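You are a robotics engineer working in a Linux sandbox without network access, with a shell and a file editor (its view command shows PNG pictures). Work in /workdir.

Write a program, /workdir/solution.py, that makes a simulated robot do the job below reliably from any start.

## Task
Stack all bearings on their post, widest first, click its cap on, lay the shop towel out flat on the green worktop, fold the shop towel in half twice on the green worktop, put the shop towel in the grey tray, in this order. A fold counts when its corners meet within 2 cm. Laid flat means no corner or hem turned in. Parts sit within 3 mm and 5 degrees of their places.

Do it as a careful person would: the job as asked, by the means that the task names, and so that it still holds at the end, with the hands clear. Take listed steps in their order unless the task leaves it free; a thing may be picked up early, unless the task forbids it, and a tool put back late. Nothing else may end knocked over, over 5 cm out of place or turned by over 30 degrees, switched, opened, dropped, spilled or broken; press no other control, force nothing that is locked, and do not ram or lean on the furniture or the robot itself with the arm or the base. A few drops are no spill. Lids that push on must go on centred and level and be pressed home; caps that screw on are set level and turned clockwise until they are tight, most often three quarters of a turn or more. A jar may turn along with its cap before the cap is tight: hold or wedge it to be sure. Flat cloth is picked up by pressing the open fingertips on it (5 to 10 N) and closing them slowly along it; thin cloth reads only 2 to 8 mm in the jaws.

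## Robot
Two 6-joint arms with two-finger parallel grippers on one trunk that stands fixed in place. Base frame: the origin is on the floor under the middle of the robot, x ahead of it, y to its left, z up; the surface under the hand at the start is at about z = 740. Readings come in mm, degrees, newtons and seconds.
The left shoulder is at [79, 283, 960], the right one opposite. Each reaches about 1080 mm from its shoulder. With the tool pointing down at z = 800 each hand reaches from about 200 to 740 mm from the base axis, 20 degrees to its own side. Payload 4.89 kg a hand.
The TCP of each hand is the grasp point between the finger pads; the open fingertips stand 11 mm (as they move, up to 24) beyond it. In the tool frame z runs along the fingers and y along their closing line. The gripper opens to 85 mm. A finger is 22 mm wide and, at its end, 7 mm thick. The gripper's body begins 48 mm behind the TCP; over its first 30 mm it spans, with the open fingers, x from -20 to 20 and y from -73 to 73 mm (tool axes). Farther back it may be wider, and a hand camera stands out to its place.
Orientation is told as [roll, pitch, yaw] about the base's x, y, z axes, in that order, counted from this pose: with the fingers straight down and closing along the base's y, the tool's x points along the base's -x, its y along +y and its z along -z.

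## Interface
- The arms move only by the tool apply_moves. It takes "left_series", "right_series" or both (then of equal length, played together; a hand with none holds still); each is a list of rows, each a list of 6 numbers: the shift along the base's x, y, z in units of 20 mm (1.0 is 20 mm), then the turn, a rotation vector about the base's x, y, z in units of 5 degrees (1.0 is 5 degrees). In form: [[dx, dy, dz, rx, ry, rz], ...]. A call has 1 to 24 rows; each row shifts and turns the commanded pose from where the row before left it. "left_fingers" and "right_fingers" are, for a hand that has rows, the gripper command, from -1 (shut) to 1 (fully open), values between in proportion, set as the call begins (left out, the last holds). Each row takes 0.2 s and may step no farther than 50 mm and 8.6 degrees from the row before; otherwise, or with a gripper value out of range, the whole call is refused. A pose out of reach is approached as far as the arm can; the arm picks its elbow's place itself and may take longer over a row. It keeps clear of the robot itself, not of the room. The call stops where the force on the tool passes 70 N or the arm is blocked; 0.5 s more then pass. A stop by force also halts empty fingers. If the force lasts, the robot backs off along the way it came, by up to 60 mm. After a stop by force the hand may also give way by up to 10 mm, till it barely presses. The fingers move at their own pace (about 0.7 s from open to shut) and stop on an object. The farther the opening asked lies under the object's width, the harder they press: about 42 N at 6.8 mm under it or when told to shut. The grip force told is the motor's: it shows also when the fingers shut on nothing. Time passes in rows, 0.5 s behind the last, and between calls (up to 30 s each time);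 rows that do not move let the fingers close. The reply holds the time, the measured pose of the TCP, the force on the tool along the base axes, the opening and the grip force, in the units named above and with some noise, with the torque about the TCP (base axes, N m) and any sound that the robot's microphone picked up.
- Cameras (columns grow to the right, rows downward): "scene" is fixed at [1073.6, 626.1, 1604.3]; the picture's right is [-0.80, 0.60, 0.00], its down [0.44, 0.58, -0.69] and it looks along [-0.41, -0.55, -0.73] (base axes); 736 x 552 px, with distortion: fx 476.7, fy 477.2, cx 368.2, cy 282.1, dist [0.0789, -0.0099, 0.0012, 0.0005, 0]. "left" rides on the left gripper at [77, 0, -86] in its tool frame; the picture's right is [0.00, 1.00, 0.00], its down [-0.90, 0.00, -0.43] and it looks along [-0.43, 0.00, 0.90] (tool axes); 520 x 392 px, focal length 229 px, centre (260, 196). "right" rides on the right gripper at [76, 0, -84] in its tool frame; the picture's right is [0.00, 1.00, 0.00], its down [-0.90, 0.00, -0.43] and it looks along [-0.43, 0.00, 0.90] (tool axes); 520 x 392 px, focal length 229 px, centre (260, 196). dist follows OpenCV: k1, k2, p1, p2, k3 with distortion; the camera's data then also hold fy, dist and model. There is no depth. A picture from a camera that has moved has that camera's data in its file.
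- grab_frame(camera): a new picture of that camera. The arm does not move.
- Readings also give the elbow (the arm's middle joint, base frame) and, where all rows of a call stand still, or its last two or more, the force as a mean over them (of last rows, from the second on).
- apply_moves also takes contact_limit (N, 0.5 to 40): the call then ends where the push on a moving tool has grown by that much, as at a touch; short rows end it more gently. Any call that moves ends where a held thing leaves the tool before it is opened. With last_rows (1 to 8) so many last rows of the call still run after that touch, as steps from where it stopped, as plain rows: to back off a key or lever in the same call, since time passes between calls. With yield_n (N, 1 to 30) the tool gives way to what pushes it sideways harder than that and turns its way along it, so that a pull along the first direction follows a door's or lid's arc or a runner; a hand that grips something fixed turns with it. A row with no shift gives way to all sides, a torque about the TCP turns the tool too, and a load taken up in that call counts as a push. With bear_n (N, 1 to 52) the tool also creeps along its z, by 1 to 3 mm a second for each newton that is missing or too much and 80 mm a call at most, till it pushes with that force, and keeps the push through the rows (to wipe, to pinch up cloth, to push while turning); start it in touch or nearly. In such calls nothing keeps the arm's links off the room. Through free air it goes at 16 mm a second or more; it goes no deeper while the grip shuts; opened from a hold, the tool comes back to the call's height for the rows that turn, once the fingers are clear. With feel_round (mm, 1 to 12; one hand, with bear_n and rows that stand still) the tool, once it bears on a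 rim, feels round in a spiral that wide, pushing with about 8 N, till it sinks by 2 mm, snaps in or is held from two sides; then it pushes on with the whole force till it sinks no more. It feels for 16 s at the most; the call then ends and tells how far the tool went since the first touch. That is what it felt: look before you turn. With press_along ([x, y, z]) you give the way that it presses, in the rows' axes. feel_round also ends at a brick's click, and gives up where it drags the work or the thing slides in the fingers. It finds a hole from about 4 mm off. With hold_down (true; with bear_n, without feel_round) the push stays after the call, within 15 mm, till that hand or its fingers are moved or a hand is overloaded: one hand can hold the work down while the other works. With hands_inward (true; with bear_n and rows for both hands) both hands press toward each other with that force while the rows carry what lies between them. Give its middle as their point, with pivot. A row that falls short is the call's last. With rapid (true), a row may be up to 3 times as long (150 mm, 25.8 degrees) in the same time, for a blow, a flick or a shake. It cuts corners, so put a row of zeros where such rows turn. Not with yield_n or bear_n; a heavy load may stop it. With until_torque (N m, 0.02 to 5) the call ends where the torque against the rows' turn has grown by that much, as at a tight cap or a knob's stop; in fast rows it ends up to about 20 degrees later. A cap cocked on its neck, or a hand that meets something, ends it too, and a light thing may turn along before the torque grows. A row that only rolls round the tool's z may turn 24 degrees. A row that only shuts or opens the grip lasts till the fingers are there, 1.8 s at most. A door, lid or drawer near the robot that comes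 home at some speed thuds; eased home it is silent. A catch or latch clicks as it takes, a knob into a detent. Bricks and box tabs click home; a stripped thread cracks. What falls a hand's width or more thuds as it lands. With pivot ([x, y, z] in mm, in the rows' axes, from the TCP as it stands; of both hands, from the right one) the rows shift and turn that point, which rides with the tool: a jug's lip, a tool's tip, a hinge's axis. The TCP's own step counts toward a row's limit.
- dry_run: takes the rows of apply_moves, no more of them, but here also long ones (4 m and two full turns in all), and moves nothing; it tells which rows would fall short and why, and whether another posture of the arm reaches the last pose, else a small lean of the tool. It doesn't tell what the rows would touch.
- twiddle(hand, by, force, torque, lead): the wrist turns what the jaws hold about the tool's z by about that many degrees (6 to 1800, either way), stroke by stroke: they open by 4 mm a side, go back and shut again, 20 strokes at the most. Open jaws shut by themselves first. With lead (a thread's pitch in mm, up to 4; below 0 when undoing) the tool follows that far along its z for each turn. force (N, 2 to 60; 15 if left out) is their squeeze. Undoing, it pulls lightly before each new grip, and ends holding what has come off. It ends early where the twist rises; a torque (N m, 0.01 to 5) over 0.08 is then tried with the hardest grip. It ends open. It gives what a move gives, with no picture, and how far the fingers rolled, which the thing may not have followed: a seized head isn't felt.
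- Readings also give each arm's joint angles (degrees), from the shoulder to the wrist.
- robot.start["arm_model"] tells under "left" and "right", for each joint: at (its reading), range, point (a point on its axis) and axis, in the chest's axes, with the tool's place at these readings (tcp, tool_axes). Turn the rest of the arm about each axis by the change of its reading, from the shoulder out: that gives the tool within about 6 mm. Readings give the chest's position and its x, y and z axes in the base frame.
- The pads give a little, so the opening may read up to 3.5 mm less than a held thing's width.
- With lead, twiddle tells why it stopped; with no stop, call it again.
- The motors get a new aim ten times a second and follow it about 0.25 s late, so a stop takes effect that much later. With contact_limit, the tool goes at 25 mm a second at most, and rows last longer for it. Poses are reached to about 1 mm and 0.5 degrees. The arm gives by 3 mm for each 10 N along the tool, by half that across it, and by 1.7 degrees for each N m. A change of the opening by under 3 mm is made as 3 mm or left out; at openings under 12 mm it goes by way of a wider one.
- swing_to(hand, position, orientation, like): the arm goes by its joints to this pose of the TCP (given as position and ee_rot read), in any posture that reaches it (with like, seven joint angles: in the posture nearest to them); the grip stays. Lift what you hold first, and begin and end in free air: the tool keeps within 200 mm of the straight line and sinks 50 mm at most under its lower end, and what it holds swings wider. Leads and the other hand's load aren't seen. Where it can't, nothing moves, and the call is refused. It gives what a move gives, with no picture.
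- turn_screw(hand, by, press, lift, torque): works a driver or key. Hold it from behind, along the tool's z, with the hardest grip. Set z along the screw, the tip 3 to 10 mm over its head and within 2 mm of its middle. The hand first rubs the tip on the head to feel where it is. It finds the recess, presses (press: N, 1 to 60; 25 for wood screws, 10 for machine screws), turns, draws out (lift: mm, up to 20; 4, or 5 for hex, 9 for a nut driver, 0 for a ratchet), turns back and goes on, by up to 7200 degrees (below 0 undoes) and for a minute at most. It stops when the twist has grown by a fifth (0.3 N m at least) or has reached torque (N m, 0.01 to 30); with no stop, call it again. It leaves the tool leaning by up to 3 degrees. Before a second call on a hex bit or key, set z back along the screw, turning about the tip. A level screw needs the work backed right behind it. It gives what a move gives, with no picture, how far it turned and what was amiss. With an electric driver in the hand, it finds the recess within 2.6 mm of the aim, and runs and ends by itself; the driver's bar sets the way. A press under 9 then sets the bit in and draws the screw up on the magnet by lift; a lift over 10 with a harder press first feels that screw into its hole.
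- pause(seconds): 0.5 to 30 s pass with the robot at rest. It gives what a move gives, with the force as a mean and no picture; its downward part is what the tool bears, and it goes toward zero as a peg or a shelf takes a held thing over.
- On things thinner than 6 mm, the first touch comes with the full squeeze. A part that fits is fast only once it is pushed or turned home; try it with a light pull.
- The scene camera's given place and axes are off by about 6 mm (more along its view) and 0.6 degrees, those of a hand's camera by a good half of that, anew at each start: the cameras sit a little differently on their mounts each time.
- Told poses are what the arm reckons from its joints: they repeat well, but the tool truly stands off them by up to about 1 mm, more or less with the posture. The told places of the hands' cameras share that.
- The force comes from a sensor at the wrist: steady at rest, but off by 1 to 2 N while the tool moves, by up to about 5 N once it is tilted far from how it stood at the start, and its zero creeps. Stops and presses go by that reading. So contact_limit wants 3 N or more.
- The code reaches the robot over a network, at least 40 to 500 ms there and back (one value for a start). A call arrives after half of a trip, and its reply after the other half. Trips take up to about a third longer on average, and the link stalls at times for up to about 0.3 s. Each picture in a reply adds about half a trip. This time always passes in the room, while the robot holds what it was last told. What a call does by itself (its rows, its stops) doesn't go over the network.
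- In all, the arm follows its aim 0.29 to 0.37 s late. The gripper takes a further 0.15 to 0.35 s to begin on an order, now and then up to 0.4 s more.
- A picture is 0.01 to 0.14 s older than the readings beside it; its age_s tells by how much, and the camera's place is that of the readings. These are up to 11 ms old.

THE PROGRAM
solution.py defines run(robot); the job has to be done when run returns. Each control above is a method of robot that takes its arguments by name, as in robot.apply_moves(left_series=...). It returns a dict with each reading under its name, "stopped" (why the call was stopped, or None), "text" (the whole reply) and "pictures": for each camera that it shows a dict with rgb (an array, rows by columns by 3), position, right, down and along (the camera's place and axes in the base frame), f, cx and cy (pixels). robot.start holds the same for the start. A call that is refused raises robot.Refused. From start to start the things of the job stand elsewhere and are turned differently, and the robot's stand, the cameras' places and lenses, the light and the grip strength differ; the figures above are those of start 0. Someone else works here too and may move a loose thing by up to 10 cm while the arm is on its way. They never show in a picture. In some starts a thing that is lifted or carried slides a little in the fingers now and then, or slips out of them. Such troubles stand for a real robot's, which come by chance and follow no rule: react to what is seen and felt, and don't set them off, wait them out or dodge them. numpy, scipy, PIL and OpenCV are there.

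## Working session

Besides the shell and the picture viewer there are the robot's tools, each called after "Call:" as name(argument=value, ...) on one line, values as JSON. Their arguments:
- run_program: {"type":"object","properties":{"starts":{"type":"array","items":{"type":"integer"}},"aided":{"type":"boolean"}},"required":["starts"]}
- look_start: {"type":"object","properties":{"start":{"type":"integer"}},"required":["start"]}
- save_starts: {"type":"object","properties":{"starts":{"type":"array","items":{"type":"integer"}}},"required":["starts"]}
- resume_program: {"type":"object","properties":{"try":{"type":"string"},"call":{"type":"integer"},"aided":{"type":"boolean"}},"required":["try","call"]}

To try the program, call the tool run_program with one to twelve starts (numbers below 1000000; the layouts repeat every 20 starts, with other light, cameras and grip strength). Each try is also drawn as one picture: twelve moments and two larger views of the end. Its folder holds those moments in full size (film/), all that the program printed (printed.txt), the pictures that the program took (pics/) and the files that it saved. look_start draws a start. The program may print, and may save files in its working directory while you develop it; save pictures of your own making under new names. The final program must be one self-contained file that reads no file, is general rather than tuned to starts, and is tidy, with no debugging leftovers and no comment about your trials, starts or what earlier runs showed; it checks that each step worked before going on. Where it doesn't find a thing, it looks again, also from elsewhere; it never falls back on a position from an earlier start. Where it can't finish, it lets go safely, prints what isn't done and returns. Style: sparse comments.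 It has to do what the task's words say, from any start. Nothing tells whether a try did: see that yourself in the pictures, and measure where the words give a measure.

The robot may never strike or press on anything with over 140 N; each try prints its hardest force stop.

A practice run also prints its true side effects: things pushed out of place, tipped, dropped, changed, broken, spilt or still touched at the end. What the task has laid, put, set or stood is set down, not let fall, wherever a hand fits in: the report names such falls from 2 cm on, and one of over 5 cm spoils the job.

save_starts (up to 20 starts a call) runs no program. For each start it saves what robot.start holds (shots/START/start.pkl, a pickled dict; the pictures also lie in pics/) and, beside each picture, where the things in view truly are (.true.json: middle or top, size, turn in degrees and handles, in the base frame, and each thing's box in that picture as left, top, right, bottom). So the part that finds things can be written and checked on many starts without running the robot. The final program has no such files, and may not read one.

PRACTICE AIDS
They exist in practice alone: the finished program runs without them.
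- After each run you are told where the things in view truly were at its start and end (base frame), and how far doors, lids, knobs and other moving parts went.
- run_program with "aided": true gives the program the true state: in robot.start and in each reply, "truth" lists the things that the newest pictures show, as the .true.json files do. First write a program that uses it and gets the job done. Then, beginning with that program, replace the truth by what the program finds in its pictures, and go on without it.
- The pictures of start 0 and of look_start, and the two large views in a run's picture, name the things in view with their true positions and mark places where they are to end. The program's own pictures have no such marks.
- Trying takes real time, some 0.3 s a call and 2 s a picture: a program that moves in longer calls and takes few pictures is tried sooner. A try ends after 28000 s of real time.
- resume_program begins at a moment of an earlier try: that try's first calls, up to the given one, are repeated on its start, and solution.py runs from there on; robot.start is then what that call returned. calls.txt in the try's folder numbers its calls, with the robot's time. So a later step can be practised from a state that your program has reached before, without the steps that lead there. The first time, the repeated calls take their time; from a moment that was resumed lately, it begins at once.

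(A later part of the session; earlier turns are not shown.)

```bash
cd /workdir && cat src/p4_stack.py
```

```text
SAFE = TOP + 174
PITCH = 33.0
DOWN = [0.0, 0.0, -1.0]


class PartHand:
    """What the left hand does with small rigid parts. It holds them aslant, so that the post passes its palm."""

    def __init__(self, rig, bench):
        self.rig, self.bench = rig, bench
        self.loose = []

    @property
    def pose(self):
        return self.rig.pose("left")

    def rise(self):
        for _ in range(2):
            if self.pose[2] < SAFE - 6:
                self.rig.move({"left": at_height(self.pose, SAFE)})

    def go(self, p, opening=None):
        """Up, across above the post, and down."""
        self.rise()
        if not self.rig.travel({"left": at_height(p, max(p[2], SAFE))}, opening and {"left": opening}):
            return False
        return p[2] > SAFE - 1 or self.rig.move({"left": p}) and self.rig.arrived({"left": p})

    def reaches(self, *poses):
        if any(abs(p[5] - self.rig.neutral_yaw("left", p)) > 165 for p in poses):
            return False
        return self.rig.reaches({"left": [at_height(self.pose, max(SAFE, self.pose[2])), at_height(poses[0], SAFE), *poses]})

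    def lower(self, p, step=2.5):
        """Goes down till something is touched; gives how far short of the pose it ended."""
        self.rig.move({"left": p}, step=step, contact_limit=5)
        return self.pose[2] - p[2]

    def press(self, force, **options):
        self.rig.stay(["left"], 6, bear_n=force, press_along=DOWN, **options)

    def look(self):
        view = self.rig.look("left")
        dbg_views("look", [view], mount=self.rig.mount)
        return view

    def holds(self, part):
        return -2.2 < self.rig.opening("left") - part.width < 1.5

    def release(self, part):
        self.rig.grip({"left": part.width + 12})
        self.rise()

    def scan(self, stands):
        """Views from high above these places."""
        return [self.look() for x, y in stands if self.go(pose((x + 39, y), SAFE + 2, pitch=22), 85)]

    def close_views(self, top, yaws=(0, -45, 45, -90, 90, -135, 135), stands=((0, PITCH), (0, 0))):
        """Views of a part from near by, one from above and one aslant."""
        for height, yaw in itertools.product((35, 90, 150), yaws):
            poses = [by_tips(top[:2] - back * direction(yaw), top[2] + height, yaw, pitch) for back, pitch in stands]
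            if all(self.bench.gap(p, 85) > 8 for p in np.linspace(poses[0], poses[-1], 3)) and self.reaches(*poses):
                if self.go(poses[0], 85):
                    return [self.look()] + [self.look() for p in poses[1:] if self.rig.move({"left": p})]
        return []

    def settled(self, found):
        """A part that lies nearly level is taken to lie on the board or the worktop."""
        floor = min((DECK, TOP), key=lambda z: abs(z - found.foot[2] - 1))
        if slant(found.normal) < 6 and abs(floor - found.foot[2] - 1) < 5:
            found.foot, found.normal = np.r_[(found.foot + found.top)[:2] / 2, floor], UP
            found.top = found.foot + found.part.height * UP
        return found

    @staticmethod
    def grasp(found, yaw, pitch, lift):
        """The pose in which the pads' lowest corners stand a little above a part's underside."""
        tool = axes(pose((0, 0), 0, yaw, pitch))
        offset = np.r_[2 * direction(yaw), lift] - tool @ (-11, 0, tip_reach(found.part.width))
        tilt = Rotation.from_rotvec(slant(found.normal) * unit(np.cross(UP, found.normal)), degrees=True).as_matrix()
        return oriented(found.foot + tilt @ offset, tilt @ tool, yaw)

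    def best_grasp(self, poses, width, post=True):
        """The reachable pose, and the opening, that keep best off the other things."""
        rated = []
        for p, spare in itertools.product(poses, (13, 7)):
            gap = min(self.bench.gap(shifted(p, dz=dz), width + spare, self.loose, post) for dz in (0, 6))
            room = min(self.bench.gap(shifted(p, dz=6), width + spare, self.loose, post), 7)
            if gap > 0.3 and p[4] < 60:
                rating = room + 0.35 * spare - 25 * abs(axes(p)[2, 1]) - 0.008 * abs(p[5]) - 0.03 * abs(p[4] - 25)
                rated.append((rating + self.chance.normal(0, 0.3), p, width + spare))
        for _, p, opening in sorted(rated, key=lambda entry: -entry[0])[:30]:
            if self.reaches(p):
                return p, opening
        return None

    def take(self, part, p, opening, still_there):
        """Goes down round a part, makes sure that it has not been moved, and lifts it."""
        if not self.go(shifted(p, dz=32), opening):
            return False
        short = self.lower(p, step=4)
        shift = still_there(self.look()) if short < 3.5 else None
        dbg("   take", part.name, p, opening, "short", short, "shift", shift)
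        if shift is not None:
            if short > 0.8 or norm(shift) > 1.2:
                self.rig.move({"left": shifted(self.pose, *shift, dz=1.0 * (short > 0.8))})
            self.rig.stay(["left"], 2, {"left": 0})
            if self.holds(part):
                self.rise()
                if self.holds(part):
                    return True
        self.rig.grip({"left": max(opening, self.rig.opening("left") + 6)})
        self.rise()
        return False

    def set_down(self, part, p):
        if self.go(shifted(p, dz=14)):
            self.lower(shifted(p, dz=-12))
        self.release(part)


class StackJob(PartHand):
    """Stacks the bearings on the post and clicks the cap on."""

    def __init__(self, rig, bench):
        super().__init__(rig, bench)
        self.chance = np.random.default_rng(2)

    def stands(self, misses):
        x, y = self.bench.board.centre
        if misses < 2:
            return [(x + dx + 25 * misses, y - 40 * misses) for dx in (-70, 60, 200)]
        near = max(self.bench.front + 110, 320)
        return [(sx, y + dy) for dy, way in ((110, 1), (-60, -1), (-260, 1)) for sx in np.linspace(near, 800, 4)[::way]]

    def seat(self, part):
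        below = BEARINGS if part is CAP else BEARINGS[:BEARINGS.index(part)]
        return self.bench.post + sum(bearing.height for bearing in below) * UP

    def find_bearing(self, part, misses):
        """Tells the loose bearings apart from afar, then measures the wanted one from near by."""
        bench, parts = self.bench, BEARINGS[BEARINGS.index(part):]
        views = self.scan(self.stands(misses))
        bench.find_post(views)
        reach = np.array((240, 190) if misses < 2 else (620, 460))
        spots = [spot for spot in round_spots(views, np.maximum(bench.board.centre - reach, (bench.front - 20, -999)),
                                              bench.board.centre + reach, len(parts) + 4 + 3 * misses)
                 if norm(spot - bench.post[:2]) > 46 and outside(bench.worktop, spot) < 10]
        fits = [[fit_face(views, p, [*spot, bench.floor(spot) / 2 + DECK / 2 + p.height], (1.5, 3, 0.25), rounds=8)
                 for spot in spots] for p in parts]
        scores = np.array([[fit.score for fit in row] for row in fits])
        found = {i: fits[i][j] for i, j in zip(*linear_sum_assignment(-scores)) if scores[i, j] > 0.62}
        dbg("survey", part.name, self.rig.state["clock"], [(f.part.name[:3], f.top.round(), round(f.score, 2)) for f in found.values()])
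        self.loose = [(f.top, f.part.width / 2 + 1.5, f.top[2] + 3) for i, f in found.items() if i]
        caps = [cap_patch(view, np.r_[bench.board.centre, DECK + 8], 300) for view in views]
        self.loose += [(cap.place, 16, DECK + 22) for cap in caps if cap]
        views = self.close_views(found[0].top) if 0 in found else []
        if not views:
            return None
        fits = [fit_face(views, p, found[0].top, (1.2, 3, 0.15), found[0].normal, 16) for p in parts[:3]]
        dbg_fit("close", fits[0], [round(f.score, 2) for f in fits])
        if fits[0].score < max(0.7, *(fit.score - 0.02 for fit in fits)):
            return None
        return self.settled(fits[0])

    def take_bearing(self, found, on_post=False):
        def still_there(view):
            now = fit_face([view], found.part, found.top, (1.2, 1.0, 0.04), found.normal)
            dbg_fit("down", now)
            shift = (now.top - found.top)[:2]
            return shift if now.score > 0.68 and norm(shift) < 4 else None

        yaws = (0, -30, 30) if on_post else range(-180, 166, 15)
        grasp = self.best_grasp([self.grasp(found, yaw, PITCH, 1.8) for yaw in yaws], found.part.width, not on_post)
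        return grasp and self.take(found.part, *grasp, still_there)

    def bring(self, part, lift, locate):
        """Carries a held part to just above the post; gives a pose for each height of its underside, or None."""
        bench = self.bench
        level = Item(part=part, foot=np.zeros(3), normal=UP)
        above = self.grasp(level, 0, PITCH, lift)
        for aside in ((95, 0), (80, 60), (20, 110)):
            if not self.go(at_height(shifted(above, *(bench.post[:2] + aside)), SAFE)) or not self.holds(part):
                return None
            view = self.look()
            held = locate(view, self.pose[:3] - above[:3] + part.height * UP)
            if held is None:
                return None
            grasped = axes(self.pose).T @ ((held.top + held.foot) / 2 - self.pose[:3])
            view.hide(held.top, part.width / 2 + 3)
            if bench.find_post([view]):
                break
        else:
            return None

        def at(height):
            return placed(above, grasped, np.r_[bench.post[:2], height + part.height / 2])

        return at if self.go(at(bench.post[2] + POST.tip + 10)) and self.holds(part) else None

    def thread(self, part):
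        """Lowers the held bearing over the post onto its step; True if it was let go of there."""
        def locate(view, top):
            held = fit_face([view], part, top, (2.0, 1.0, 0.1), rounds=16)
            dbg_fit("held", held, held.top - top)
            return held if held.score > 0.68 and slant(held.normal) < 25 else None

        bench = self.bench
        for _ in range(3):
            at = self.bring(part, 1.8, locate)
            if not at:
                break
            seat = self.seat(part)[2]
            self.lower(at(seat + part.height + 5), step=5)
            view = self.look()
            post, clarity = fit_post([view], bench.post, 1.0)
            held = locate(view, np.r_[bench.post[:2], self.pose[2] - at(0)[2] + part.height]) if self.holds(part) else None
            dbg("   over", post - bench.post, clarity, self.pose[2] - at(seat + part.height + 5)[2])
            if held and clarity > 0.08:
                aim = np.clip((post - held.top)[:2], -2, 2) + (self.pose - at(0))[:2]
                dbg("   aim", aim)
                self.rig.move({"left": at_height(shifted(at(0), *aim), self.pose[2])})
                if self.lower(shifted(at(seat - 5), *aim)) > 7.5 and self.holds(part):
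                    self.press(8, feel_round=3)
                dbg("   seated", self.pose[2] - at(seat)[2])
                if -4 < self.pose[2] - at(seat)[2] < part.height + 2:
                    self.release(part)
                    return True
            self.rise()
        self.put_aside(part)
        return False

    def free_place(self):
        """The place on the board that is farthest from all things."""
        board = self.bench.board
        places = board.centre + np.array(list(itertools.product(range(-120, 121, 15), range(-60, 61, 15)))) @ board.axes
        things = [*self.loose, (self.bench.post, 110, 0)]
        return max(places, key=lambda xy: min(-outside(board, xy), *(norm(xy - p[:2]) - r for p, r, _ in things)))

    def put_aside(self, part):
        if self.rig.opening("left") > 8:
            spot = Item(part=part, foot=np.r_[self.free_place(), DECK], normal=UP)
            self.set_down(part, self.grasp(spot, 0, PITCH, 3))
        self.rise()

    def on_post(self, part, likely):
        """The bearing as it sits on the post, or None if it is not there."""
        post = self.bench.post
        stands = [by_tips(post[:2] + (dx, 0), post[2] + POST.tip + 28, 0, PITCH) for dx in (0, 85)]
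        views = [self.look() for p in stands if self.go(p, 85)]
        fits = [fit_face(views, part, self.seat(part) + (part.height + rise) * UP, (0.8, 2.5, 0.1))
                for rise in (0, part.height / 2, part.height)]
        found = max(fits, key=lambda fit: fit.score)
        dbg_fit("on post", found, found.foot - self.seat(part), [round(f.score, 2) for f in fits])
        return found if found.score > (0.6 if likely else 0.8) and norm((found.top - post)[:2]) < 5 else None

    def stack(self, part):
        misses, found, carried = 0, None, False
        for _ in range(10):
            stuck = found is not None
            found = found or self.find_bearing(part, misses)
            misses = 0 if found else misses + 1
            if misses > 3:
                break
            taken = bool(found and self.take_bearing(found, stuck))
            carried |= taken
            likely = self.thread(part) if taken else stuck or carried and misses == 3
            found = self.on_post(part, likely) if taken or likely else None
            if found and abs(found.foot[2] + 1 - self.seat(part)[2]) < 4.5 and slant(found.normal) < 9:
                return
        raise Unfinished(f"the {part.name} is not on the post")

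    def find_cap(self, misses):
        bench = self.bench
        self.loose = []
        views = self.scan(self.stands(misses))
        bench.find_post(views)
        patches = [cap_patch(view, np.r_[bench.board.centre, DECK + 6], 900) for view in views]
        places = [patch.place for patch in patches if patch and outside(bench.worktop, patch.place) < 15]
        views = self.close_views(places[0] + 10 * UP) if places else []
        level = [np.r_[direction(angle), 0] for angle in range(0, 180, 45)]
        cap = views and fit_cap(views, places[0], 25, [UP, *level])
        if cap and slant(cap.normal) > 50:
            yaws = sorted((wrap(heading(cap.normal) + off, 180) + half for off in (0, 25, -25) for half in (0, 180, -180)), key=abs)
            views += self.close_views(cap.centre, yaws, ((50, 0),))
            cap = fit_cap(views, cap.centre, 20, [cap.normal])
        if not cap or cap.misfit > 3.5:
            return None
        if slant(cap.normal) > 78:
            cap = cap_at(np.r_[cap.centre[:2], bench.floor(cap.centre) + CAP.width / 2], unit(cap.normal * (1, 1, 0)))
        cap = closed_end_first(views, cap)
        dbg_fit("cap", cap, cap.misfit)
        return cap

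    def take_cap(self, cap, poses):
        def still_there(view):
            now = fit_cap([view], cap.centre, 5, [cap.normal])
            return now and np.clip((now.centre - cap.centre)[:2], -2, 2)

        grasp = self.best_grasp(poses, CAP.width + 2)
        return grasp and self.take(CAP, *grasp, still_there) and grasp[0].tolist()

    def turn_cap(self, cap):
        """Gives the cap a quarter turn toward standing upright, or first moves it to where there is room for that."""
        place, upside_down = self.free_place(), slant(cap.normal) > 130
        grasped = np.array([-2, 0, tip_reach(CAP.width)])
        towards = heading(cap.normal)
        if slant(cap.normal) > 172 or abs(slant(cap.normal) - 90) < 12:
            yaws = range(-180, 166, 15) if upside_down else (towards - 360, towards, towards + 360)
            if self.take_cap(cap, [placed(pose((0, 0), 0, yaw, 55), grasped, cap.centre + 0.5 * UP) for yaw in yaws]):
                centre = np.r_[place, DECK + (CAP.width if upside_down else CAP.height) / 2]
                ends = [placed(pose((0, 0), 0, yaw, -35), grasped, centre) for yaw in (-90, 90, -60, 60, -120, 120, 180, 0)]
                end = next((p for p in ends if self.bench.gap(shifted(p, dz=8), 36) > 5 and self.reaches(p)), ends[0])
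                return self.set_down(CAP, end)
            if norm(cap.centre[:2] - place) < 25:
                return None
        yaws = range(-180, 166, 15) if slant(cap.normal) > 172 else towards + np.arange(-360, 361, 180)
        grasped = np.array([0, 0, tip_reach(CAP.width) - 3])
        start = self.take_cap(cap, [placed(pose((0, 0), 0, yaw), grasped, cap.centre) for yaw in yaws])
        if start:
            self.set_down(CAP, placed(pose((0, 0), 0, 90 * np.sign(start[5] + 1e-6)), grasped, np.r_[place, DECK + 12]))

    def click_on(self):
        """Sets the held cap on the pin and presses it home; True if it was heard to snap."""
        def locate(view, top):
            held = fit_cap([view], top - CAP.height / 2 * UP, 12)
            dbg_if(held, "   cap held", held and held.top - top, held and slant(held.normal), held and held.misfit)
            return held and cap_at(held.centre, UP)

        for _ in range(3):
            at = self.bring(CAP, 5, locate)
            if not at:
                break
            seat = self.seat(CAP)[2]
            self.rig.sounds = ""
            short = self.lower(at(seat - 3), step=2) - 3
            if fit_post([self.look()], self.bench.post, 1.0)[1] > 0.08 and short > -2.5:
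                if short > 4:
                    self.press(10, feel_round=4)
                if self.pose[2] - at(seat)[2] < 4:
                    self.press(18)
                    self.release(CAP)
                    return "snap" in self.rig.sounds
            self.rise()
        self.put_aside(CAP)
        return False

    def cap_on_post(self):
        post = self.bench.post
        stands = [by_tips(post[:2] + (dx, 0), post[2] + POST.tip + 45, 0, pitch) for dx, pitch in ((0, PITCH), (-20, 0))]
        cap = fit_cap([self.look() for p in stands if self.go(p, 85)], self.seat(CAP) + 12 * UP, 25)
        dbg_if(cap, "   cap on post", cap and cap.foot - self.seat(CAP), cap and slant(cap.normal))
        return cap if cap and norm((cap.centre - post)[:2]) < 6 else None

    def push_cap(self):
        """Presses on the cap with the shut fingertips."""
        top = self.seat(CAP) + CAP.height * UP
        if self.go(by_tips(top, top[2] + 22, 0), 1):
            self.lower(by_tips(top, top[2] - 3, 0))
            self.press(30)
        self.rise()

    def cap(self):
        misses = 0
        for _ in range(12):
            cap = self.find_cap(misses)
            misses = 0 if cap else misses + 1
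            if misses > 3:
                break
            if cap and slant(cap.normal) > 42:
                self.turn_cap(cap)
            elif cap and self.take_cap(cap, [self.grasp(self.settled(cap), yaw, PITCH, 5) for yaw in range(-180, 166, 15)]):
                snapped = self.click_on()
                cap = self.cap_on_post()
                if cap and not snapped:
                    self.push_cap()
                    cap = self.cap_on_post()
                if cap and cap.foot[2] - self.seat(CAP)[2] < 4:
                    return
        raise Unfinished("the cap is not on the post")
```

```bash
cd /workdir && cat src/p5_cloth.py src/p6_towel.py
```

```text
TOWEL = 400.0
CHECK = 50.0
STRIPE = 5.0


def cloth_mask(plan):
    """The largest patch of red checks, with the pale stripes along its hems."""
    red, yellow, light = chroma(plan.rgb)
    core = morph((red > 0.075) & (yellow < 0.55 * red) & plan.seen, cv2.MORPH_OPEN, 5)
    core = ndimage.binary_fill_holes(largest(morph(core, cv2.MORPH_CLOSE, 17)))
    if not core.any():
        return core
    rim = morph(core, cv2.MORPH_DILATE, 13) & (red > -0.005) & (yellow < np.maximum(0.085, 0.8 * red)) & plan.seen
    rim &= (red > 0.03) | (light > np.median(light[core]))
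    return ndimage.binary_fill_holes(largest(morph(core | rim, cv2.MORPH_OPEN, 3)))


class Cloth:
    """The towel's outline in a plan, and the corners that lie free on the worktop."""

    def __init__(self, plan):
        self.plan, self.mask = plan, cloth_mask(plan)
        self.found = self.whole = self.mask.sum() > 0.04 * TOWEL ** 2
        if not self.found:
            return
        self.whole = plan.seen[morph(self.mask, cv2.MORPH_DILATE, 7)].all() and not (
            self.mask[[0, -1]].any() or self.mask[:, [0, -1]].any())
        self.points = plan.place(np.argwhere(self.mask))
        self.centre = self.points.mean(0)
        self.cover = len(self.points) / TOWEL ** 2
        self.box = rectangle(plan.outline(self.mask))
        self.fill = len(self.points) / self.box.sides.prod()
        self.edge = self.evenly(plan.outline(self.mask))
        self.stripes = self.paleness()
        self.corners = self.free_corners()
        self.frame = [self.box_corner(*signs) for signs in ((-1, -1), (-1, 1), (1, 1), (1, -1))]
        self.sides = [norm(a.tip - b.tip) for a, b in zip(self.frame, self.frame[1:] + self.frame[:1])]

    def paleness(self):
        """A mix of red and green in which towel and worktop are equally dark and the stripes stand out."""
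        rgb = cv2.GaussianBlur(self.plan.rgb, (0, 0), 0.8)
        beside = morph(self.mask, cv2.MORPH_DILATE, 25) & ~self.mask & self.plan.seen
        contrast = np.median(rgb[self.mask], 0) - np.median(rgb[beside], 0)
        mix = np.clip(contrast[0] / max(-contrast[1], 1.0), 1.0, 4.0)
        return np.log(rgb[..., 0] + mix * rgb[..., 1] + 20)

    @staticmethod
    def evenly(outline):
        """The outline smoothed, anticlockwise, one point a millimetre."""
        if cv2.contourArea(outline.astype(np.float32), True) < 0:
            outline = outline[::-1]
        outline = ndimage.gaussian_filter1d(outline, 1.2, axis=0, mode="wrap")
        closed = np.vstack([outline, outline[:1]])
        run = np.r_[0, np.cumsum(np.linalg.norm(np.diff(closed, axis=0), axis=1))]
        at = np.arange(0, run[-1], 1.0)
        return np.stack([np.interp(at, run, closed[:, k]) for k in (0, 1)], 1)

    def around(self, point, radius=35):
        """The way into the cloth from a point of its outline, and the share of cloth about it."""
        near = self.points[np.linalg.norm(self.points - point, axis=1) < radius]
        return unit(near.mean(0) - point), len(near) / (np.pi * radius ** 2)

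    def box_corner(self, *signs):
        """Where the two hems near a corner of the box would meet, and how far the cloth falls short of it."""
        inward = -np.array(signs)[:, None] * self.box.axes
        rough = self.box.centre - self.box.sides / 2 @ inward
        local = (self.edge - rough) @ inward.T
        lines = []
        for k in (0, 1):
            hem = self.edge[(local[:, k] > 38) & (local[:, k] < 140) & (local[:, 1 - k] < np.minimum(local[:, k], 50))]
            if len(hem) < 40:
                return Item(tip=rough, hems=inward, inward=unit(inward.sum(0)), end=rough, blunt=np.inf)
            line = cv2.fitLine(hem.astype(np.float32), cv2.DIST_L1, 0, 0.01, 0.01).ravel().astype(float)
            lines.append((line[2:], line[:2] * np.sign(line[:2] @ inward[k])))
        (a, u), (b, v) = lines
        tip = a + u * np.linalg.lstsq(np.c_[u, -v], b - a, rcond=None)[0][0]
        end = self.edge[np.linalg.norm(self.edge - tip, axis=1).argmin()]
        blunt = norm(end - tip) * (self.plan.values(self.mask * 1.0, tip[None])[0] < 0.5)
        return Item(tip=tip, hems=np.array([u, v]), inward=unit(u + v), end=end, blunt=blunt)

    def free_corners(self):
        edge, n = self.edge, len(self.edge)
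        ahead, behind = np.roll(edge, -25, 0) - edge, np.roll(edge, 25, 0) - edge
        angle = (np.degrees(np.arctan2(behind[:, 1], behind[:, 0]) - np.arctan2(ahead[:, 1], ahead[:, 0]))) % 360
        corners = []
        for k in np.flatnonzero((angle == ndimage.minimum_filter1d(angle, 31, mode="wrap")) & (angle < 125)):
            lines, bent = [], 0.0
            for way in (1, -1):
                arm = edge[(k + way * np.arange(6, 38)) % n]
                along = np.linalg.svd(arm - arm.mean(0))[2][0]
                along = along * np.sign(along @ (arm[-1] - arm[0]))
                lines.append((arm.mean(0), along))
                bent = max(bent, float(np.std((arm - arm.mean(0)) @ perp(along))))
            (a, u), (b, v) = lines
            skew = abs(np.degrees(np.arcsin(np.clip(u @ v, -1, 1))))
            if skew > 28 or bent > 2.5:
                continue
            tip = a + u * np.linalg.solve(np.c_[u, -v], b - a)[0]
            blunt = norm(tip - edge[k])
            match, lined = self.pattern(tip, u, v)
            quality = match - 0.008 * skew - 0.08 * bent - 0.03 * max(0.0, blunt - 3)
            corners.append(Item(tip=tip, hems=(u, v), inward=unit(u + v), kind=sum(lined) % 2, quality=quality))
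        return sorted(corners, key=lambda c: -c.quality)

    def pattern(self, tip, u, v):
        """How well the checks fit a true corner here, and which of its hems carry a stripe."""
        s = np.arange(1.5, 64.0)
        patch = tip + s[:, None, None] * u + s[None, :, None] * v
        valid = self.plan.values(self.mask.astype(np.float32), patch) > 0.99
        if valid.mean() < 0.5:
            return 0.0, (0, 0)
        seen = self.plan.values(self.stripes, patch)
        seen = seen - ndimage.gaussian_filter(seen * valid, 9) / (ndimage.gaussian_filter(valid * 1.0, 9) + 1e-6)
        seen = seen[valid] - seen[valid].mean()
        best = (0.0, (0, 0))
        for lined in itertools.product((0, 1), repeat=2):
            for slack in itertools.product((-2.0, 0.0, 2.0), repeat=2):
                bands = []
                for has, off in zip(lined, slack):
                    middles = (STRIPE / 2 + 0.5, CHECK + 2 + off) if has else (CHECK - 1 + off,)
                    bands.append(sum(np.exp(-0.5 * ((s - m) / 2.6) ** 2) for m in middles))
                model = np.maximum(bands[0][:, None], bands[1][None, :])[valid]
                best = max(best, (float(unit(model - model.mean()) @ unit(seen)), lined))
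        return best

    def top_corner(self, corner):
        """Where the checks of the uppermost layer put its corner, near a given one."""
        offsets, across, lines = np.arange(-24.0, 25), np.arange(26.0, 116, 3), []
        for u, v in (corner.hems, corner.hems[::-1]):
            slopes = np.linspace(-0.12, 0.12, 9)
            depth = offsets[:, None, None, None] + slopes[:, None, None] * across + np.array([[CHECK + 1], [2 * CHECK + 1]])
            on, before, behind = (self.plan.values(self.stripes, corner.tip + (depth[..., None] + aside) * u + across[:, None] * v)
                                  for aside in (0, -7, 7))
            fit = (on - np.maximum(before, behind)).mean((2, 3))
            best, slope_index = np.unravel_index(fit.argmax(), fit.shape)
            lines.append(offsets[best] + slopes[slope_index] * 35)
        return corner.tip + np.array(lines) @ corner.hems


def corner_seen(view, corner, z):
    """A corner of the towel as a near view shows it, or None if there is none close to where it is expected."""
    view.free[1:-1, 1:-1] = 255
    plan = Plan([view], corner.tip - 90, corner.tip + 90, z)
    local = (plan.place(np.argwhere(cloth_mask(plan))) - corner.tip) @ np.linalg.inv(corner.hems)
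    if len(local) < 400:
        return None
    apex, shift = local[local.sum(1).argmin()], np.zeros(2)
    for k in (0, 1):
        rows = np.round((local[:, 1 - k] - apex[1 - k]) / 2)
        shift[k] = np.percentile([local[rows == row, k].min(initial=99) for row in range(3, 15)], 30) - 0.3
    if norm(shift) > 45 or norm(shift - apex) > 20 + corner.blunt:
        return None
    return Item(**{**vars(corner), "tip": corner.tip + shift @ corner.hems})
LAYER = 1.4
HOVER = 150.0
TOUCH = TOP + tip_reach(0)
PARK = {"left": pose((430, 470), 1050), "right": pose((430, -520), 1050)}


def hold_at(point, inward, depth=19.0, width=44.0, layers=1, kind=None, worth=0.0):
    """A pinch at the towel's outline: one finger just outside it, the other pushing cloth against it."""
    return Item(point=point, inward=inward, xy=point + depth * inward, width=width, layers=layers, kind=kind,
                worth=worth, step=(layers - 0.6) * LAYER * (depth < width / 2))


class ClothHands:
    """What the two hands do with cloth."""

    def __init__(self, rig, bench):
        self.rig, self.bench = rig, bench

    def rise(self, hands=HANDS):
        low = {hand: at_height(p, TOUCH + HOVER) for hand in hands if (p := self.rig.pose(hand))[2] < TOUCH + HOVER - 12}
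        if low:
            self.rig.follow({hand: [p] for hand, p in low.items()})

    def go(self, poses, openings=None):
        """Up above the post, then across."""
        self.rise(poses)
        return self.rig.travel(poses, openings)

    def glide(self, ends, rows):
        """Moves from pose to pose in a number of rows, starting and ending gently."""
        starts = {hand: self.rig.pose(hand) for hand in ends}
        return self.rig.follow({h: starts[h] + eased(rows)[:, None] * (p - starts[h]) for h, p in ends.items()})

    def survey(self, layers=1, place=None, views=()):
        """The towel as seen from above, with any views already taken; if it is not all in sight, the worktop is searched."""
        rig, bench = self.rig, self.bench
        x, y = bench.place_for(TOWEL, TOWEL, 40) if place is None else place
        views, z = list(views), bench.floor((x, y)) + 0.6 + LAYER * layers
        for stand in pose((max(x - 70, 380), y), 1090, pitch=8), pose((min(x + 190, 760), y), 1070, pitch=5):
            self.go({"left": PARK["left"], "right": stand}, WIDE_OPEN)
            views.append(rig.look("right"))
        bench.find_tray(views)
        cloth = Cloth(Plan(views, (bench.front - 20, y - 330), (x + 380, y + 330), z))
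        if not cloth.whole:
            views += overview(rig)
            half = bench.worktop.sides / 2 + 20
            cloth = Cloth(Plan(views, bench.worktop.centre - half, bench.worktop.centre + half, z))
        dbg_views("survey", views, spot=(x, y), front=bench.front, mount=rig.mount, z=z)
        dbg_towel("survey")
        if not cloth.found:
            raise Unfinished("the towel is not in sight")
        dbg("survey", _COUNT["survey"], rig.state["clock"], cloth.cover, cloth.fill, np.round(cloth.sides), np.array([c.blunt for c in cloth.frame]), cloth.box.centre, heading(cloth.box.axes[0]), bench.clearance(cloth.edge).min())
        dbg_cloth(cloth)
        return cloth

    def stances(self, hand, hold, later=0.0):
        """Poses for a pinch, the outer finger lower by the cloth's thickness; first the one that suits a later turn."""
        middle = self.rig.neutral_yaw(hand, hold.xy) - later / 2
        yaw = middle + wrap(heading(hold.inward) + 90 - middle, 180)
        lean = np.degrees(hold.step / (hold.width + 7))
        poses = [pose(hold.xy, self.bench.floor(hold.xy) + tip_reach(0), y, roll=lean * (direction(y + 90) @ hold.inward))
                 for y in (yaw, yaw - 180 * np.sign(yaw - middle))]
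        return [p for p in poses if abs(p[5] - middle) + abs(later) / 2 < 172 and self.bench.clear(p, hold.width)]

    def arrange(self, holds, later=None, sequel=None):
        """Poses for taking the holds such that the arms can also follow the sequel, or None."""
        options = [self.stances(hand, hold, (later or {}).get(hand, 0.0)) for hand, hold in holds.items()]
        for choice in itertools.product(*options):
            poses = dict(zip(holds, choice))
            after = sequel(poses) if sequel else dict.fromkeys(poses, ())
            if after and self.rig.reaches({hand: [shifted(p, dz=HOVER), p, *after[hand]] for hand, p in poses.items()}):
                return poses
        return None

    def hover(self, poses, openings):
        return self.go({hand: shifted(p, dz=HOVER) for hand, p in poses.items()}, openings)

    def pinch(self, holds, poses, attempts=2, slack=0.0):
        """From above, presses the fingertips on the cloth and shuts them; True if every hand has cloth."""
        rig, todo = self.rig, dict(poses)
        for attempt in range(attempts):
            widths = {hand: holds[hand].width + 8 * attempt for hand in todo}
            near = {h: shifted(p, dz=4 + LAYER * holds[h].layers + tip_reach(widths[h]) - tip_reach(0)) for h, p in todo.items()}
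            rig.move({hand: shifted(p, dz=22) for hand, p in near.items()}, widths, step=32)
            rig.move(near, step=8, contact_limit=14)
            rig.stay(todo, 6, bear_n=8)
            if any(rig.pose(hand)[2] > p[2] + 22 for hand, p in todo.items()):
                return False
            if slack:
                todo = {hand: shifted(p, dy=-SIDE[hand] * slack) for hand, p in todo.items()}
                rig.play({hand: [[0, -SIDE[hand] * slack / 60, 0, 0, 0, 0]] * 3 for hand in todo}, bear_n=8)
            rig.stay(todo, 3, dict.fromkeys(todo, 0), bear_n=8)
            rig.move({hand: shifted(p, dz=14) for hand, p in todo.items()}, dict.fromkeys(todo, 0), step=8)
            todo = {h: shifted(p, *(3 * holds[h].inward)) for h, p in todo.items() if not self.has_cloth(h)}
            if not todo:
                return True
        return False

    def has_cloth(self, hand, layers=1):
        return self.rig.opening(hand) > (0.95 if layers == 1 else 2.5)

    def let_go(self, hands, opening=32):
        self.rig.grip(dict.fromkeys(hands, opening))
        self.rise(hands)

    def smooth(self, corner, middle, layers, height):
        """One hand holds the towel down while the other strokes a turned-in corner outward."""
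        rig, straight = self.rig, unit(corner.tip - corner.end - 6 * corner.inward)
        roles = sorted((HANDS, HANDS[::-1]), key=lambda hands: -SIDE[hands[0]] * straight[1])
        for (wiper, holder), swerve, beyond in itertools.product(roles, (0, 30, -30), (14, -8, -22)):
            out = turned(straight, swerve)
            start, end = corner.tip - max(66, 2 * corner.blunt + 34) * out, corner.tip + beyond * out
            pin = middle - max(0.0, 160 - norm(start - middle)) * out
            holds = {wiper: hold_at(end, out, 0, 26, 0.6), holder: hold_at(pin, perp(out), 0, 26, 0.6)}
            poses = self.arrange(holds, sequel=lambda p: {wiper: [shifted(p[wiper], *(start - end))], holder: [p[holder]]})
            if not poses:
                continue
            on_cloth = TOP + tip_reach(26) + LAYER * layers
            stroke = at_height(poses[wiper], on_cloth + height)
            down = {wiper: shifted(stroke, *(start - end)), holder: at_height(poses[holder], on_cloth - 2.0)}
            if not self.hover(down, dict.fromkeys(HANDS, 26)):
                return False
            dbg("smooth", corner.tip, corner.blunt, wiper, swerve, beyond, height)
            if rig.move({hand: [shifted(p, dz=dz) for dz in (40, 12, 4, 0)] for hand, p in down.items()}):
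                rig.move({wiper: stroke}, step=12)
            rig.move({wiper: [shifted(rig.pose(wiper), dz=dz) for dz in (30, HOVER)],
                      holder: [down[holder], shifted(down[holder], dz=HOVER)]})
            return True
        return False

    def smooth_corners(self, cloth, layers, corners, place=None):
        """Strokes out those of the corners that are turned in; gives the towel as it then lies."""
        for height in (2.8, 1.2):
            turned_in = [cloth.frame[k] for k in corners if 8 + 2 * (layers - 1) < cloth.frame[k].blunt < 70]
            if not [corner for corner in turned_in if self.smooth(corner, cloth.centre, layers, height)]:
                break
            cloth = self.survey(layers, place)
        return cloth

    def slide(self, cloth, goal, angle, lever, layers):
        """Presses the towel with both hands and slides it to the goal, turning it where there is room."""
        rig, start = self.rig, cloth.box.centre
        low = TOP + tip_reach(30) + layers * LAYER - 1.5
        outline = (cloth.edge[::15] - start).T

        def stages(via):
            legs = ((start, 0), (via, 0), (via, angle), (goal, angle))
            return [(start, 0.0)] + [(a + t * (b - a), u + t * (v - u)) for (a, u), (b, v) in zip(legs, legs[1:])
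                                     for t in eased(2 + int(norm(b - a) / 22 + abs(v - u) / 7))]

        def bother(via):
            room = [self.bench.clearance(middle + np.outer(outline[0], direction(a)) + np.outer(outline[1], direction(a + 90))).min()
                    for middle, a in stages(via)]
            return np.maximum(0, 14 - np.array(room)).sum() + 0.05 * (norm(via - start) + norm(goal - via))

        vias = [goal] + [start + shift for shift in itertools.product(range(0, 221, 30), range(-60, 121, 15))]
        for via in sorted(vias, key=bother)[:12] + [goal]:
            ways = {hand: [pose(middle + SIDE[hand] * turned(lever, a - angle), low, heading(lever) + a - angle - 90 - 90 * SIDE[hand])
                           for middle, a in stages(via)] for hand in HANDS}
            if rig.reaches({hand: [shifted(way[0], dz=HOVER), *way[::3], way[-1]] for hand, way in ways.items()}):
                dbg("slide", start, via, goal, angle, bother(via))
                if not self.hover({hand: way[0] for hand, way in ways.items()}, dict.fromkeys(HANDS, 30)):
                    return False
                if rig.move({hand: [shifted(way[0], dz=dz) for dz in (40, 10, 0)] for hand, way in ways.items()}, step=24):
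                    rig.follow(ways)
                rig.move({hand: [shifted(rig.pose(hand), dz=dz) for dz in (20, HOVER)] for hand in HANDS})
                return True
        return False
```

```bash
cd /workdir && cat src/p7_flat.py src/p8_fold.py
```

```text
def is_open(cloth):
    return cloth.cover > 0.9 and min(cloth.sides) > 0.92 * TOWEL and max(cloth.sides) < 1.05 * TOWEL


def is_flat(cloth):
    return (is_open(cloth) and cloth.cover > 0.95 and min(cloth.sides) > 0.955 * TOWEL
            and all(corner.blunt < 9.5 for corner in cloth.frame))


class Spreader(ClothHands):
    """Lays the towel out flat: takes it by two points, stretches it in the air and draws it out, till it is."""

    def __init__(self, rig, bench):
        super().__init__(rig, bench)
        self.chance = np.random.default_rng(1)
        self.placed = []

    @property
    def spot(self):
        return self.bench.place_for(TOWEL, TOWEL, 40)

    def holds(self, cloth):
        """Places to take the towel by: its corners, as far as they are known, and points of its outline."""
        if is_open(cloth):
            return [hold_at(c.end, c.inward, kind=k % 2, worth=max(0.0, 1 - c.blunt / 25)) for k, c in enumerate(cloth.frame)], []
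        corners = [hold_at(c.tip, c.inward, kind=c.kind, worth=min(c.quality, 0.7) / 0.7)
                   for c in cloth.corners if c.quality > 0.36]
        for place, kind in self.placed:
            near = cloth.edge[np.linalg.norm(cloth.edge - place, axis=1) < 45]
            if len(near) and all(norm(c.point - place) > 60 for c in corners):
                point = min(near[::3], key=lambda p: cloth.around(p)[1])
                corners.append(hold_at(point, cloth.around(point)[0], 22, 50, kind=kind, worth=0.6))
        others = []
        for point in cloth.edge[::20]:
            inward, share = cloth.around(point)
            if share < 0.53 and all(norm(c.point - point) > 70 for c in corners):
                others.append(hold_at(point, inward, 22, 54, worth=0.5 - share))
        return corners, others

    def pairs(self, cloth):
        """Holds for the left and the right hand, and whether they turn the towel over; the most promising first."""
        corners, others = self.holds(cloth)
        rated = []
        for a, b in itertools.combinations(corners + others, 2):
            chord, hem = b.xy - a.xy, a.kind is not None and b.kind is not None
            if norm(chord) < 150 or hem and (a.kind == b.kind or norm(chord) > TOWEL + 10):
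                continue
            rating = a.worth + b.worth + min(norm(chord), 330) / 400 + self.chance.normal(0, 0.05)
            if a.kind is not None:
                rating += 2.0 if hem else 0.8 * min(abs(unit(chord) @ perp(unit(cloth.centre - a.xy))), 0.55) / 0.55
            for left, right in ((a, b), (b, a)):
                across = unit(left.xy - right.xy)
                flips = (cloth.centre - left.xy) @ perp(across) < 0
                if across[1] > -0.35:
                    rated.append((rating + 0.25 * across[1] + 0.7 * (hem and flips), {"left": left, "right": right}, flips))
        return [entry[1:] for entry in sorted(rated, key=lambda r: -r[0])]

    @staticmethod
    def turns(holds, flips):
        """How far each wrist turns between taking the towel and laying it out."""
        chord = holds["left"].xy - holds["right"].xy
        slants = {hand: wrap(heading(hold.inward) - heading(chord) + 90) for hand, hold in holds.items()}
        return {hand: wrap(90 - heading(chord)) - 2 * angle * (flips and abs(angle) < 70) for hand, angle in slants.items()}

    def abreast(self, centre, z, span, angle, yaws):
        """Poses of the hands at the ends of a chord that points from the right hand to the left."""
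        poses = {}
        for hand, yaw in yaws.items():
            xy = centre + SIDE[hand] * span / 2 * direction(angle)
            middle = self.rig.neutral_yaw(hand, xy)
            poses[hand] = pose(xy, z, np.clip(yaw, middle - 168, middle + 168))
        return poses

    def lifting(self, poses, turns):
        """The way from a pinch up to where the towel hangs free, across the place for it."""
        chord = (poses["left"] - poses["right"])[:2]
        start, angle, span = (poses["left"] + poses["right"])[:2] / 2, heading(chord), norm(chord)
        aloft, slack = self.spot - (150, 0), max(min(span, 300), 0.8 * span)
        path = [self.abreast(start + t * (aloft - start), TOUCH + 14 + min(1.0, 0.25 + t) * (TOWEL + 6),
                             span + t * (slack - span), angle + t * wrap(90 - angle),
                             {hand: poses[hand][5] + t * turns[hand] for hand in HANDS}) for t in np.r_[0, eased(10)]]
        return {hand: [p[hand] for p in path] for hand in HANDS}

    def laying(self, span, yaws):
        """The way that draws the hanging towel out on the worktop, away from the robot."""
        end, high, low = self.spot + (TOWEL / 2 - 24, 0), TOUCH + TOWEL + 20, TOUCH + 14
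        path = [self.abreast(end - ((1 - t) * (TOWEL + 45), 0), high + min(1.0, 1.03 * t) * (low - high),
                             min(span, np.interp(t, (0.45, 0.8), (span, TOWEL + 10))), 90, yaws) for t in np.r_[0, eased(22)]]
        return {hand: [p[hand] for p in path] for hand in yaws}

    def choose(self, cloth):
        """Holds, poses and wrist turns for spreading; one hand alone if the towel is folded or too far for the other."""
        folded = cloth.cover < 0.62 and cloth.fill > 0.87 and self.chance.random() < 0.8
        for holds, flips in [] if folded else self.pairs(cloth)[:16]:
            turns = self.turns(holds, flips)

            def sequel(poses):
                up = self.lifting(poses, turns)
                down = self.laying(350, {hand: poses[hand][5] + turns[hand] for hand in HANDS})
                return {hand: [up[hand][5], up[hand][-1], down[hand][0], down[hand][-1]] for hand in HANDS}

            poses = self.arrange(holds, turns, sequel)
            if poses:
                dbg("spread", [(h.xy.round(), h.kind, round(float(h.worth), 2)) for h in holds.values()], np.round(list(turns.values())), flips)
                return holds, poses, turns
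        top_layer = [hold_at(c.end, c.inward, 75, 64, 3) for c in cloth.frame]
        by_outline = sorted(itertools.chain(*self.holds(cloth)), key=lambda hold: -hold.worth)[:8]
        for hold, hand in itertools.product(top_layer + by_outline if folded else by_outline + top_layer, HANDS[::-1]):
            poses = self.arrange({hand: hold})
            if poses:
                dbg("spread alone", hand, hold.xy.round(), folded)
                return {hand: hold}, poses, {hand: -poses[hand][5]}
        raise Unfinished("the towel is out of reach")

    def stretch(self):
        """Draws the hands apart till the cloth is taut."""
        ends = {hand: self.rig.pose(hand) for hand in HANDS}
        chord = (ends["left"] - ends["right"])[:2]
        extra = (1.4 * TOWEL - norm(chord)) / 2 * unit(chord)
        self.rig.move({hand: shifted(p, *(SIDE[hand] * extra)) for hand, p in ends.items()}, step=6, contact_limit=3.5)

    def spread(self, cloth):
        rig = self.rig
        holds, poses, turns = self.choose(cloth)
        self.placed = []
        if not self.hover(poses, {hand: hold.width for hand, hold in holds.items()}):
            return
        self.pinch(holds, poses, 3)
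        if any(map(self.has_cloth, holds)):
            if len(holds) == 2:
                rig.follow(self.lifting(poses, turns))
            else:
                self.glide({hand: shifted(p, dz=TOWEL + 20) for hand, p in poses.items()}, 10)
        if len(holds) == 2 and all(map(self.has_cloth, holds)):
            self.stretch()
        holding = [hand for hand in holds if self.has_cloth(hand)]
        span = norm((rig.pose("left") - rig.pose("right"))[:2]) - 8 if len(holding) == 2 else 0.0
        dbg("   taut", span, holding)
        if len(holding) == 1:
            self.go({hand: PARK[hand] for hand in HANDS if hand not in holding}, None)
        if holding:
            path = self.laying(span, {hand: poses[hand][5] + turns[hand] for hand in holding})
            self.glide({hand: way[0] for hand, way in path.items()}, 7)
            rig.follow({hand: way[:1] * 2 + way for hand, way in path.items()})
            known = [hand for hand in holding if holds[hand].kind is not None and self.has_cloth(hand)]
            self.placed = [(rig.pose(hand)[:2] + (12, 12 * SIDE[hand]), holds[hand].kind) for hand in known if len(known) == 1]
        self.let_go(holds)

    def square_up(self, cloth, loosely=True):
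        """Slides the open towel to its place if it lies askew or on other things; gives it as it then lies."""
        spot, angle = self.spot, -heading(cloth.box.axes[0])
        off = cloth.box.centre - spot
        free = self.bench.clearance(cloth.edge).min() > 2 or abs(off[1]) < 5 and abs(angle) < 1.5
        if loosely and free and abs(angle) < 7 and -10 < off[0] < 22:
            return cloth
        return self.survey() if self.slide(cloth, spot, angle, np.array([0.0, 140.0]), 1) else cloth

    def flatten(self, tries):
        for _ in range(tries):
            cloth = self.survey()
            if is_open(cloth):
                cloth = self.square_up(cloth)
            if is_open(cloth):
                cloth = self.smooth_corners(cloth, 1, range(4))
            if is_flat(cloth):
                return cloth
            self.spread(cloth)
        raise Unfinished("the towel does not lie flat")


# The height of a fold's way, and how far it has come, as shares of its length.
ARC = ((0, 0.1, 0.3, 0.4, 0.55, 1), (0, 0.09, 0.26, 0.28, 0.22, 0))
# How far a corner comes to lie beyond the fingertips, along the fold's way and across it; by layers and hand.
FLAP = {(1, "left"): (27, 16), (1, "right"): (29, 20), (2, "left"): (29, 20), (2, "right"): (29, 20)}
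SLACK = 0.0


def has_size(cloth, length, width):
    """Whether the towel lies as a clean rectangle of about this size."""
    sides = np.sort(cloth.box.sides)
    return abs(sides[1] - length) < 30 and abs(sides[0] - width) < 30 and cloth.fill > 0.86


class Folder(ClothHands):
    """Folds the towel toward the robot, turns it, folds it again and draws it into the tray."""

    @staticmethod
    def arc(start, end, shares, hand):
        """Poses on the way of a fold: up and over, then low and flat, so that the top layer comes down taut."""
        a, b = tips(start), tips(end)
        way = []
        for s in shares:
            point = a + s * (b - a) + (0, -SIDE[hand] * 5 * min(1.0, 8 * s, 8 - 8 * s), norm(b - a) * np.interp(s, *ARC))
            way.append(by_tips(point, point[2], np.interp(s, (0.05, 0.8), (start[5], end[5])),
                               roll=np.interp(s, (0.5, 0.97), (start[3], end[3]))))
        return way

    def fold(self, cloth, layers, deeper=0.0):
        """Carries the far corners onto the near ones; gives where those were last seen, or None if no fold was begun."""
        rig, z = self.rig, TOP + layers * LAYER
        movers = {"left": cloth.frame[2], "right": cloth.frame[3]}
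        targets = {"left": cloth.frame[1], "right": cloth.frame[0]}
        holds = {hand: hold_at(c.tip + min(c.blunt, 8) / 2 * c.inward, c.inward, 18 + deeper, 44 + 2 * deeper, layers)
                 for hand, c in movers.items()}
        turns = {hand: wrap(heading(-targets[hand].inward) - heading(movers[hand].inward)) for hand in HANDS}

        def way(hand, start, tilt, shares):
            yaw, target = start[5] + turns[hand], targets[hand]
            point = target.tip + np.add(FLAP[layers, hand], deeper) @ target.hems
            return self.arc(start, by_tips(point, z + 20, yaw, roll=tilt * (direction(yaw + 90) @ target.inward)), shares, hand)

        def options(hand):
            stances = sorted(self.stances(hand, holds[hand], turns[hand]), key=lambda p: -SIDE[hand] * axes(p)[1, 0])
            for tilt, p in itertools.product((20, 10, 0), stances):
                landing = way(hand, p, tilt, np.linspace(0.6, 1, 9))
                if min(self.bench.gap(q, 14) for q in (*landing, backed(landing[-1], 35))) > 3:
                    yield p, tilt

        choices = (dict(zip(HANDS, choice)) for choice in itertools.product(*map(options, HANDS)))
        choice = next((c for c in choices if rig.reaches(
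            {hand: [shifted(p, dz=HOVER), p, *way(hand, p, tilt, (0.35, 0.8, 1.0))] for hand, (p, tilt) in c.items()})), None)
        dbg("fold", layers, deeper, choice and [(round(p[5]), tilt) for p, tilt in choice.values()])
        if not choice or not self.hover({hand: choice[hand][0] for hand in HANDS}, {hand: holds[hand].width for hand in HANDS}):
            return None
        views = {hand: rig.look(hand) for hand in HANDS}
        dbg_views("hover", views.values(), mount=rig.mount)
        seen = {hand: corner_seen(views[hand], movers[hand], z) for hand in HANDS}
        dbg_corners(rig, "before")
        dbg("   movers", *[(movers[h].tip, seen[h] and seen[h].tip, round(movers[h].blunt)) for h in HANDS])
        if not all(seen.values()):
            return None
        poses = {hand: shifted(choice[hand][0], *(seen[hand].tip - movers[hand].tip)) for hand in HANDS}
        self.pinch(holds, poses, 1, SLACK)
        dbg_corners(rig, "pinched")
        dbg("   tips", *[tips(rig.pose(h)) for h in HANDS], *[rig.opening(h) for h in HANDS], rig.force("left"))
        if not all(self.has_cloth(hand, layers) for hand in HANDS):
            self.let_go(HANDS, 50)
            return None
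        starts = {hand: rig.pose(hand) for hand in HANDS}
        for shares in (0.8 * eased(18), 0.8 + 0.16 * eased(4), (0.98, 1.0)):
            rig.follow({hand: way(hand, starts[hand], choice[hand][1], shares) for hand in HANDS})
            views = {hand: rig.look(hand) for hand in HANDS}
            dbg_views("mid", views.values(), mount=rig.mount)
            dbg_corners(rig, "mid")
            seen = {hand: corner_seen(views[hand], targets[hand], z) for hand in HANDS}
            dbg("   targets", *[(seen[h] and seen[h].tip, tips(rig.pose(h)), rig.opening(h)) for h in HANDS], rig.force("left"))
            if shares[-1] < 1:
                targets.update({hand: corner for hand, corner in seen.items() if corner})
        rig.grip(dict.fromkeys(HANDS, 14))
        away = {hand: backed(rig.pose(hand), 35) for hand in HANDS}
        rig.move(away, step=12)
        rig.move({hand: pose(p, TOUCH + HOVER, p[5]) for hand, p in away.items()})
        return targets

    def halve(self, cloth, layers, place):
        """Folds the towel; gives it and how far apart its corners lie at worst, or None if it is spoilt."""
        rig, width = self.rig, TOWEL / layers
        lever = np.array([0.0, 140.0] if layers == 1 else [-90.0, 55.0])
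        for attempt in range(4):
            angle = 90 * (cloth.box.sides[1] > cloth.box.sides[0] + 90) - heading(cloth.box.axes[0])
            if abs(angle) > 10 or attempt and norm(cloth.box.centre - place) + 2 * abs(angle) > 14:
                self.slide(cloth, place, angle, lever, layers)
                cloth = self.survey(layers, place)
                dbg_gaps("slid")
            if has_size(cloth, TOWEL, width):
                cloth = self.smooth_corners(cloth, layers, (2, 3), place)
            if not has_size(cloth, TOWEL, width):
                return None
            targets = abs(cloth.box.sides[0] - TOWEL) < 30 and self.fold(cloth, layers, 2.0 * attempt)
            if targets:
                rig.grip(WIDE_OPEN)
                cloth = self.survey(2 * layers, place, [rig.look(hand) for hand in HANDS])
                dbg_gaps(f"fold{layers}")
                if not has_size(cloth, width, TOWEL / 2):
                    return None
                ends = {"left": cloth.frame[1], "right": cloth.frame[0]}
                dbg("   ends", *[(targets[h].tip, c.tip, cloth.top_corner(c), round(c.blunt)) for h, c in ends.items()])
                return cloth, max(scatter([targets[hand].tip, c.tip, cloth.top_corner(c)]) for hand, c in ends.items())
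            cloth = self.survey(layers, place)
        return None

    def way_in(self, middle):
        """The direction in which to enter the tray from a place, and where to line up for it."""
        tray = self.bench.tray
        square = 100 * np.array([(1, 1), (1, -1), (-1, -1), (-1, 1)]) @ tray.axes
        ways = [(way, tray.centre - 280 * way) for way in (*tray.axes, *-tray.axes)]
        return max(ways, key=lambda w: min(self.bench.clearance(w[1] + square).min(), 0) - 0.5 * norm(w[1] - middle))

    def drawing(self, start, outward):
        """Legs of the hand's way from a pinch at the towel's fold: swing round, line up, over the rim, and down."""
        tray, first = self.bench.tray, heading(outward)
        middle = start[:2] - 70 * outward
        way, line_up = self.way_in(middle)
        if outside(tray, start) < 0:
            way = max((*tray.axes, *-tray.axes), key=lambda w: w @ outward)
        last = first + wrap(heading(way) - first)

        def at(centre, angle, lift):
            return pose(centre + 70 * direction(angle), TOUCH + lift, start[5] + angle - first)

        entry = [at(tray.centre - 100 * way, last, 66), at(tray.centre - 8 * way, last, 22)]
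        if outside(tray, start) < 0:
            return [at(middle, first, 55), at(tray.centre - 40 * way, last, 55), entry[1]]
        bearing = last + wrap(heading(line_up - middle + 60 * way) - last)
        swung = bearing + np.clip(last - bearing, -20, 20)
        swing = [at(middle + 0.25 * t * (line_up - middle), first + t * (swung - first), 14 + 16 * min(1, 3 * t)) for t in eased(20)]
        return [swing, at(line_up, last, 60), *entry]

    def draw_in(self, cloth, outward):
        """Takes the folded towel by the middle of its last fold and draws it into the tray; gives that fold's new direction."""
        rig, bench = self.rig, self.bench
        outward = max((*cloth.box.axes, *-cloth.box.axes), key=lambda way: way @ outward)
        edge = cloth.box.centre + outward * np.percentile((cloth.edge - cloth.box.centre) @ outward, 88)
        holds = {"right": hold_at(edge, -outward, layers=4)}
        legs = self.drawing(pose(holds["right"].xy, 0), outward)
        poses = self.arrange(holds, {"right": legs[-1][5]},
                             lambda p: {"right": [np.atleast_2d(leg)[-1] for leg in self.drawing(p["right"], outward)]})
        dbg("draw", edge, outward, poses and poses["right"], legs[-1])
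        watch = pose((bench.tray.centre[0], bench.tray.centre[1] + 560), 1120, -90, -25)
        if not poses or not self.go({"left": watch, "right": shifted(poses["right"], dz=HOVER)}, {"right": 44}):
            return outward
        if self.pinch(holds, poses):
            dbg_corners(rig, "pinched")
            dbg_gaps("pinched")
            legs, yaw = self.drawing(rig.pose("right"), outward), rig.pose("right")[5]
            for _ in range(8):
                if not legs or not self.has_cloth("right"):
                    break
                leg = legs.pop(0)
                rig.follow({"right": leg}) if np.ndim(leg) == 2 else self.glide({"right": leg}, 10)
                views = [rig.look(hand) for hand in HANDS]
                dbg_views("draw", views, mount=rig.mount)
                dbg_corners(rig, "leg")
                dbg_gaps("leg")
                if bench.find_tray(views):
                    legs = self.drawing(rig.pose("right"), turned(outward, rig.pose("right")[5] - yaw))
            outward = turned(outward, rig.pose("right")[5] - yaw)
        self.let_go(["right"], 30)
        return outward

    def stow(self, cloth):
        """Puts the folded towel in the tray; gives how far apart its corners then lie, or None if it is spoilt."""
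        rig, bench, outward = self.rig, self.bench, cloth.box.axes[0]
        for _ in range(4):
            self.go({"right": pose(bench.tray.centre + (40, 0), 1060, pitch=15)}, {"right": 85})
            bench.find_tray([rig.look("right")])
            outward = self.draw_in(cloth, outward)
            place = rig.pose("right")[:2] - 70 * outward
            self.go({"right": pose(place + (40, 0), TOUCH + HOVER, pitch=15)}, {"right": 85})
            cloth = self.survey(4, place, [rig.look("right")])
            dbg_gaps("tray")
            if not has_size(cloth, TOWEL / 2, TOWEL / 2):
                return None
            dbg("   in tray", outside(bench.tray, cloth.edge).max())
            if outside(bench.tray, cloth.edge).max() < 0:
                corner = min(cloth.frame, key=lambda c: c.tip @ (outward + perp(outward)))
                dbg("   end", corner.tip, cloth.top_corner(corner), corner.blunt)
                return scatter([corner.tip, cloth.top_corner(corner)])
        return None
```

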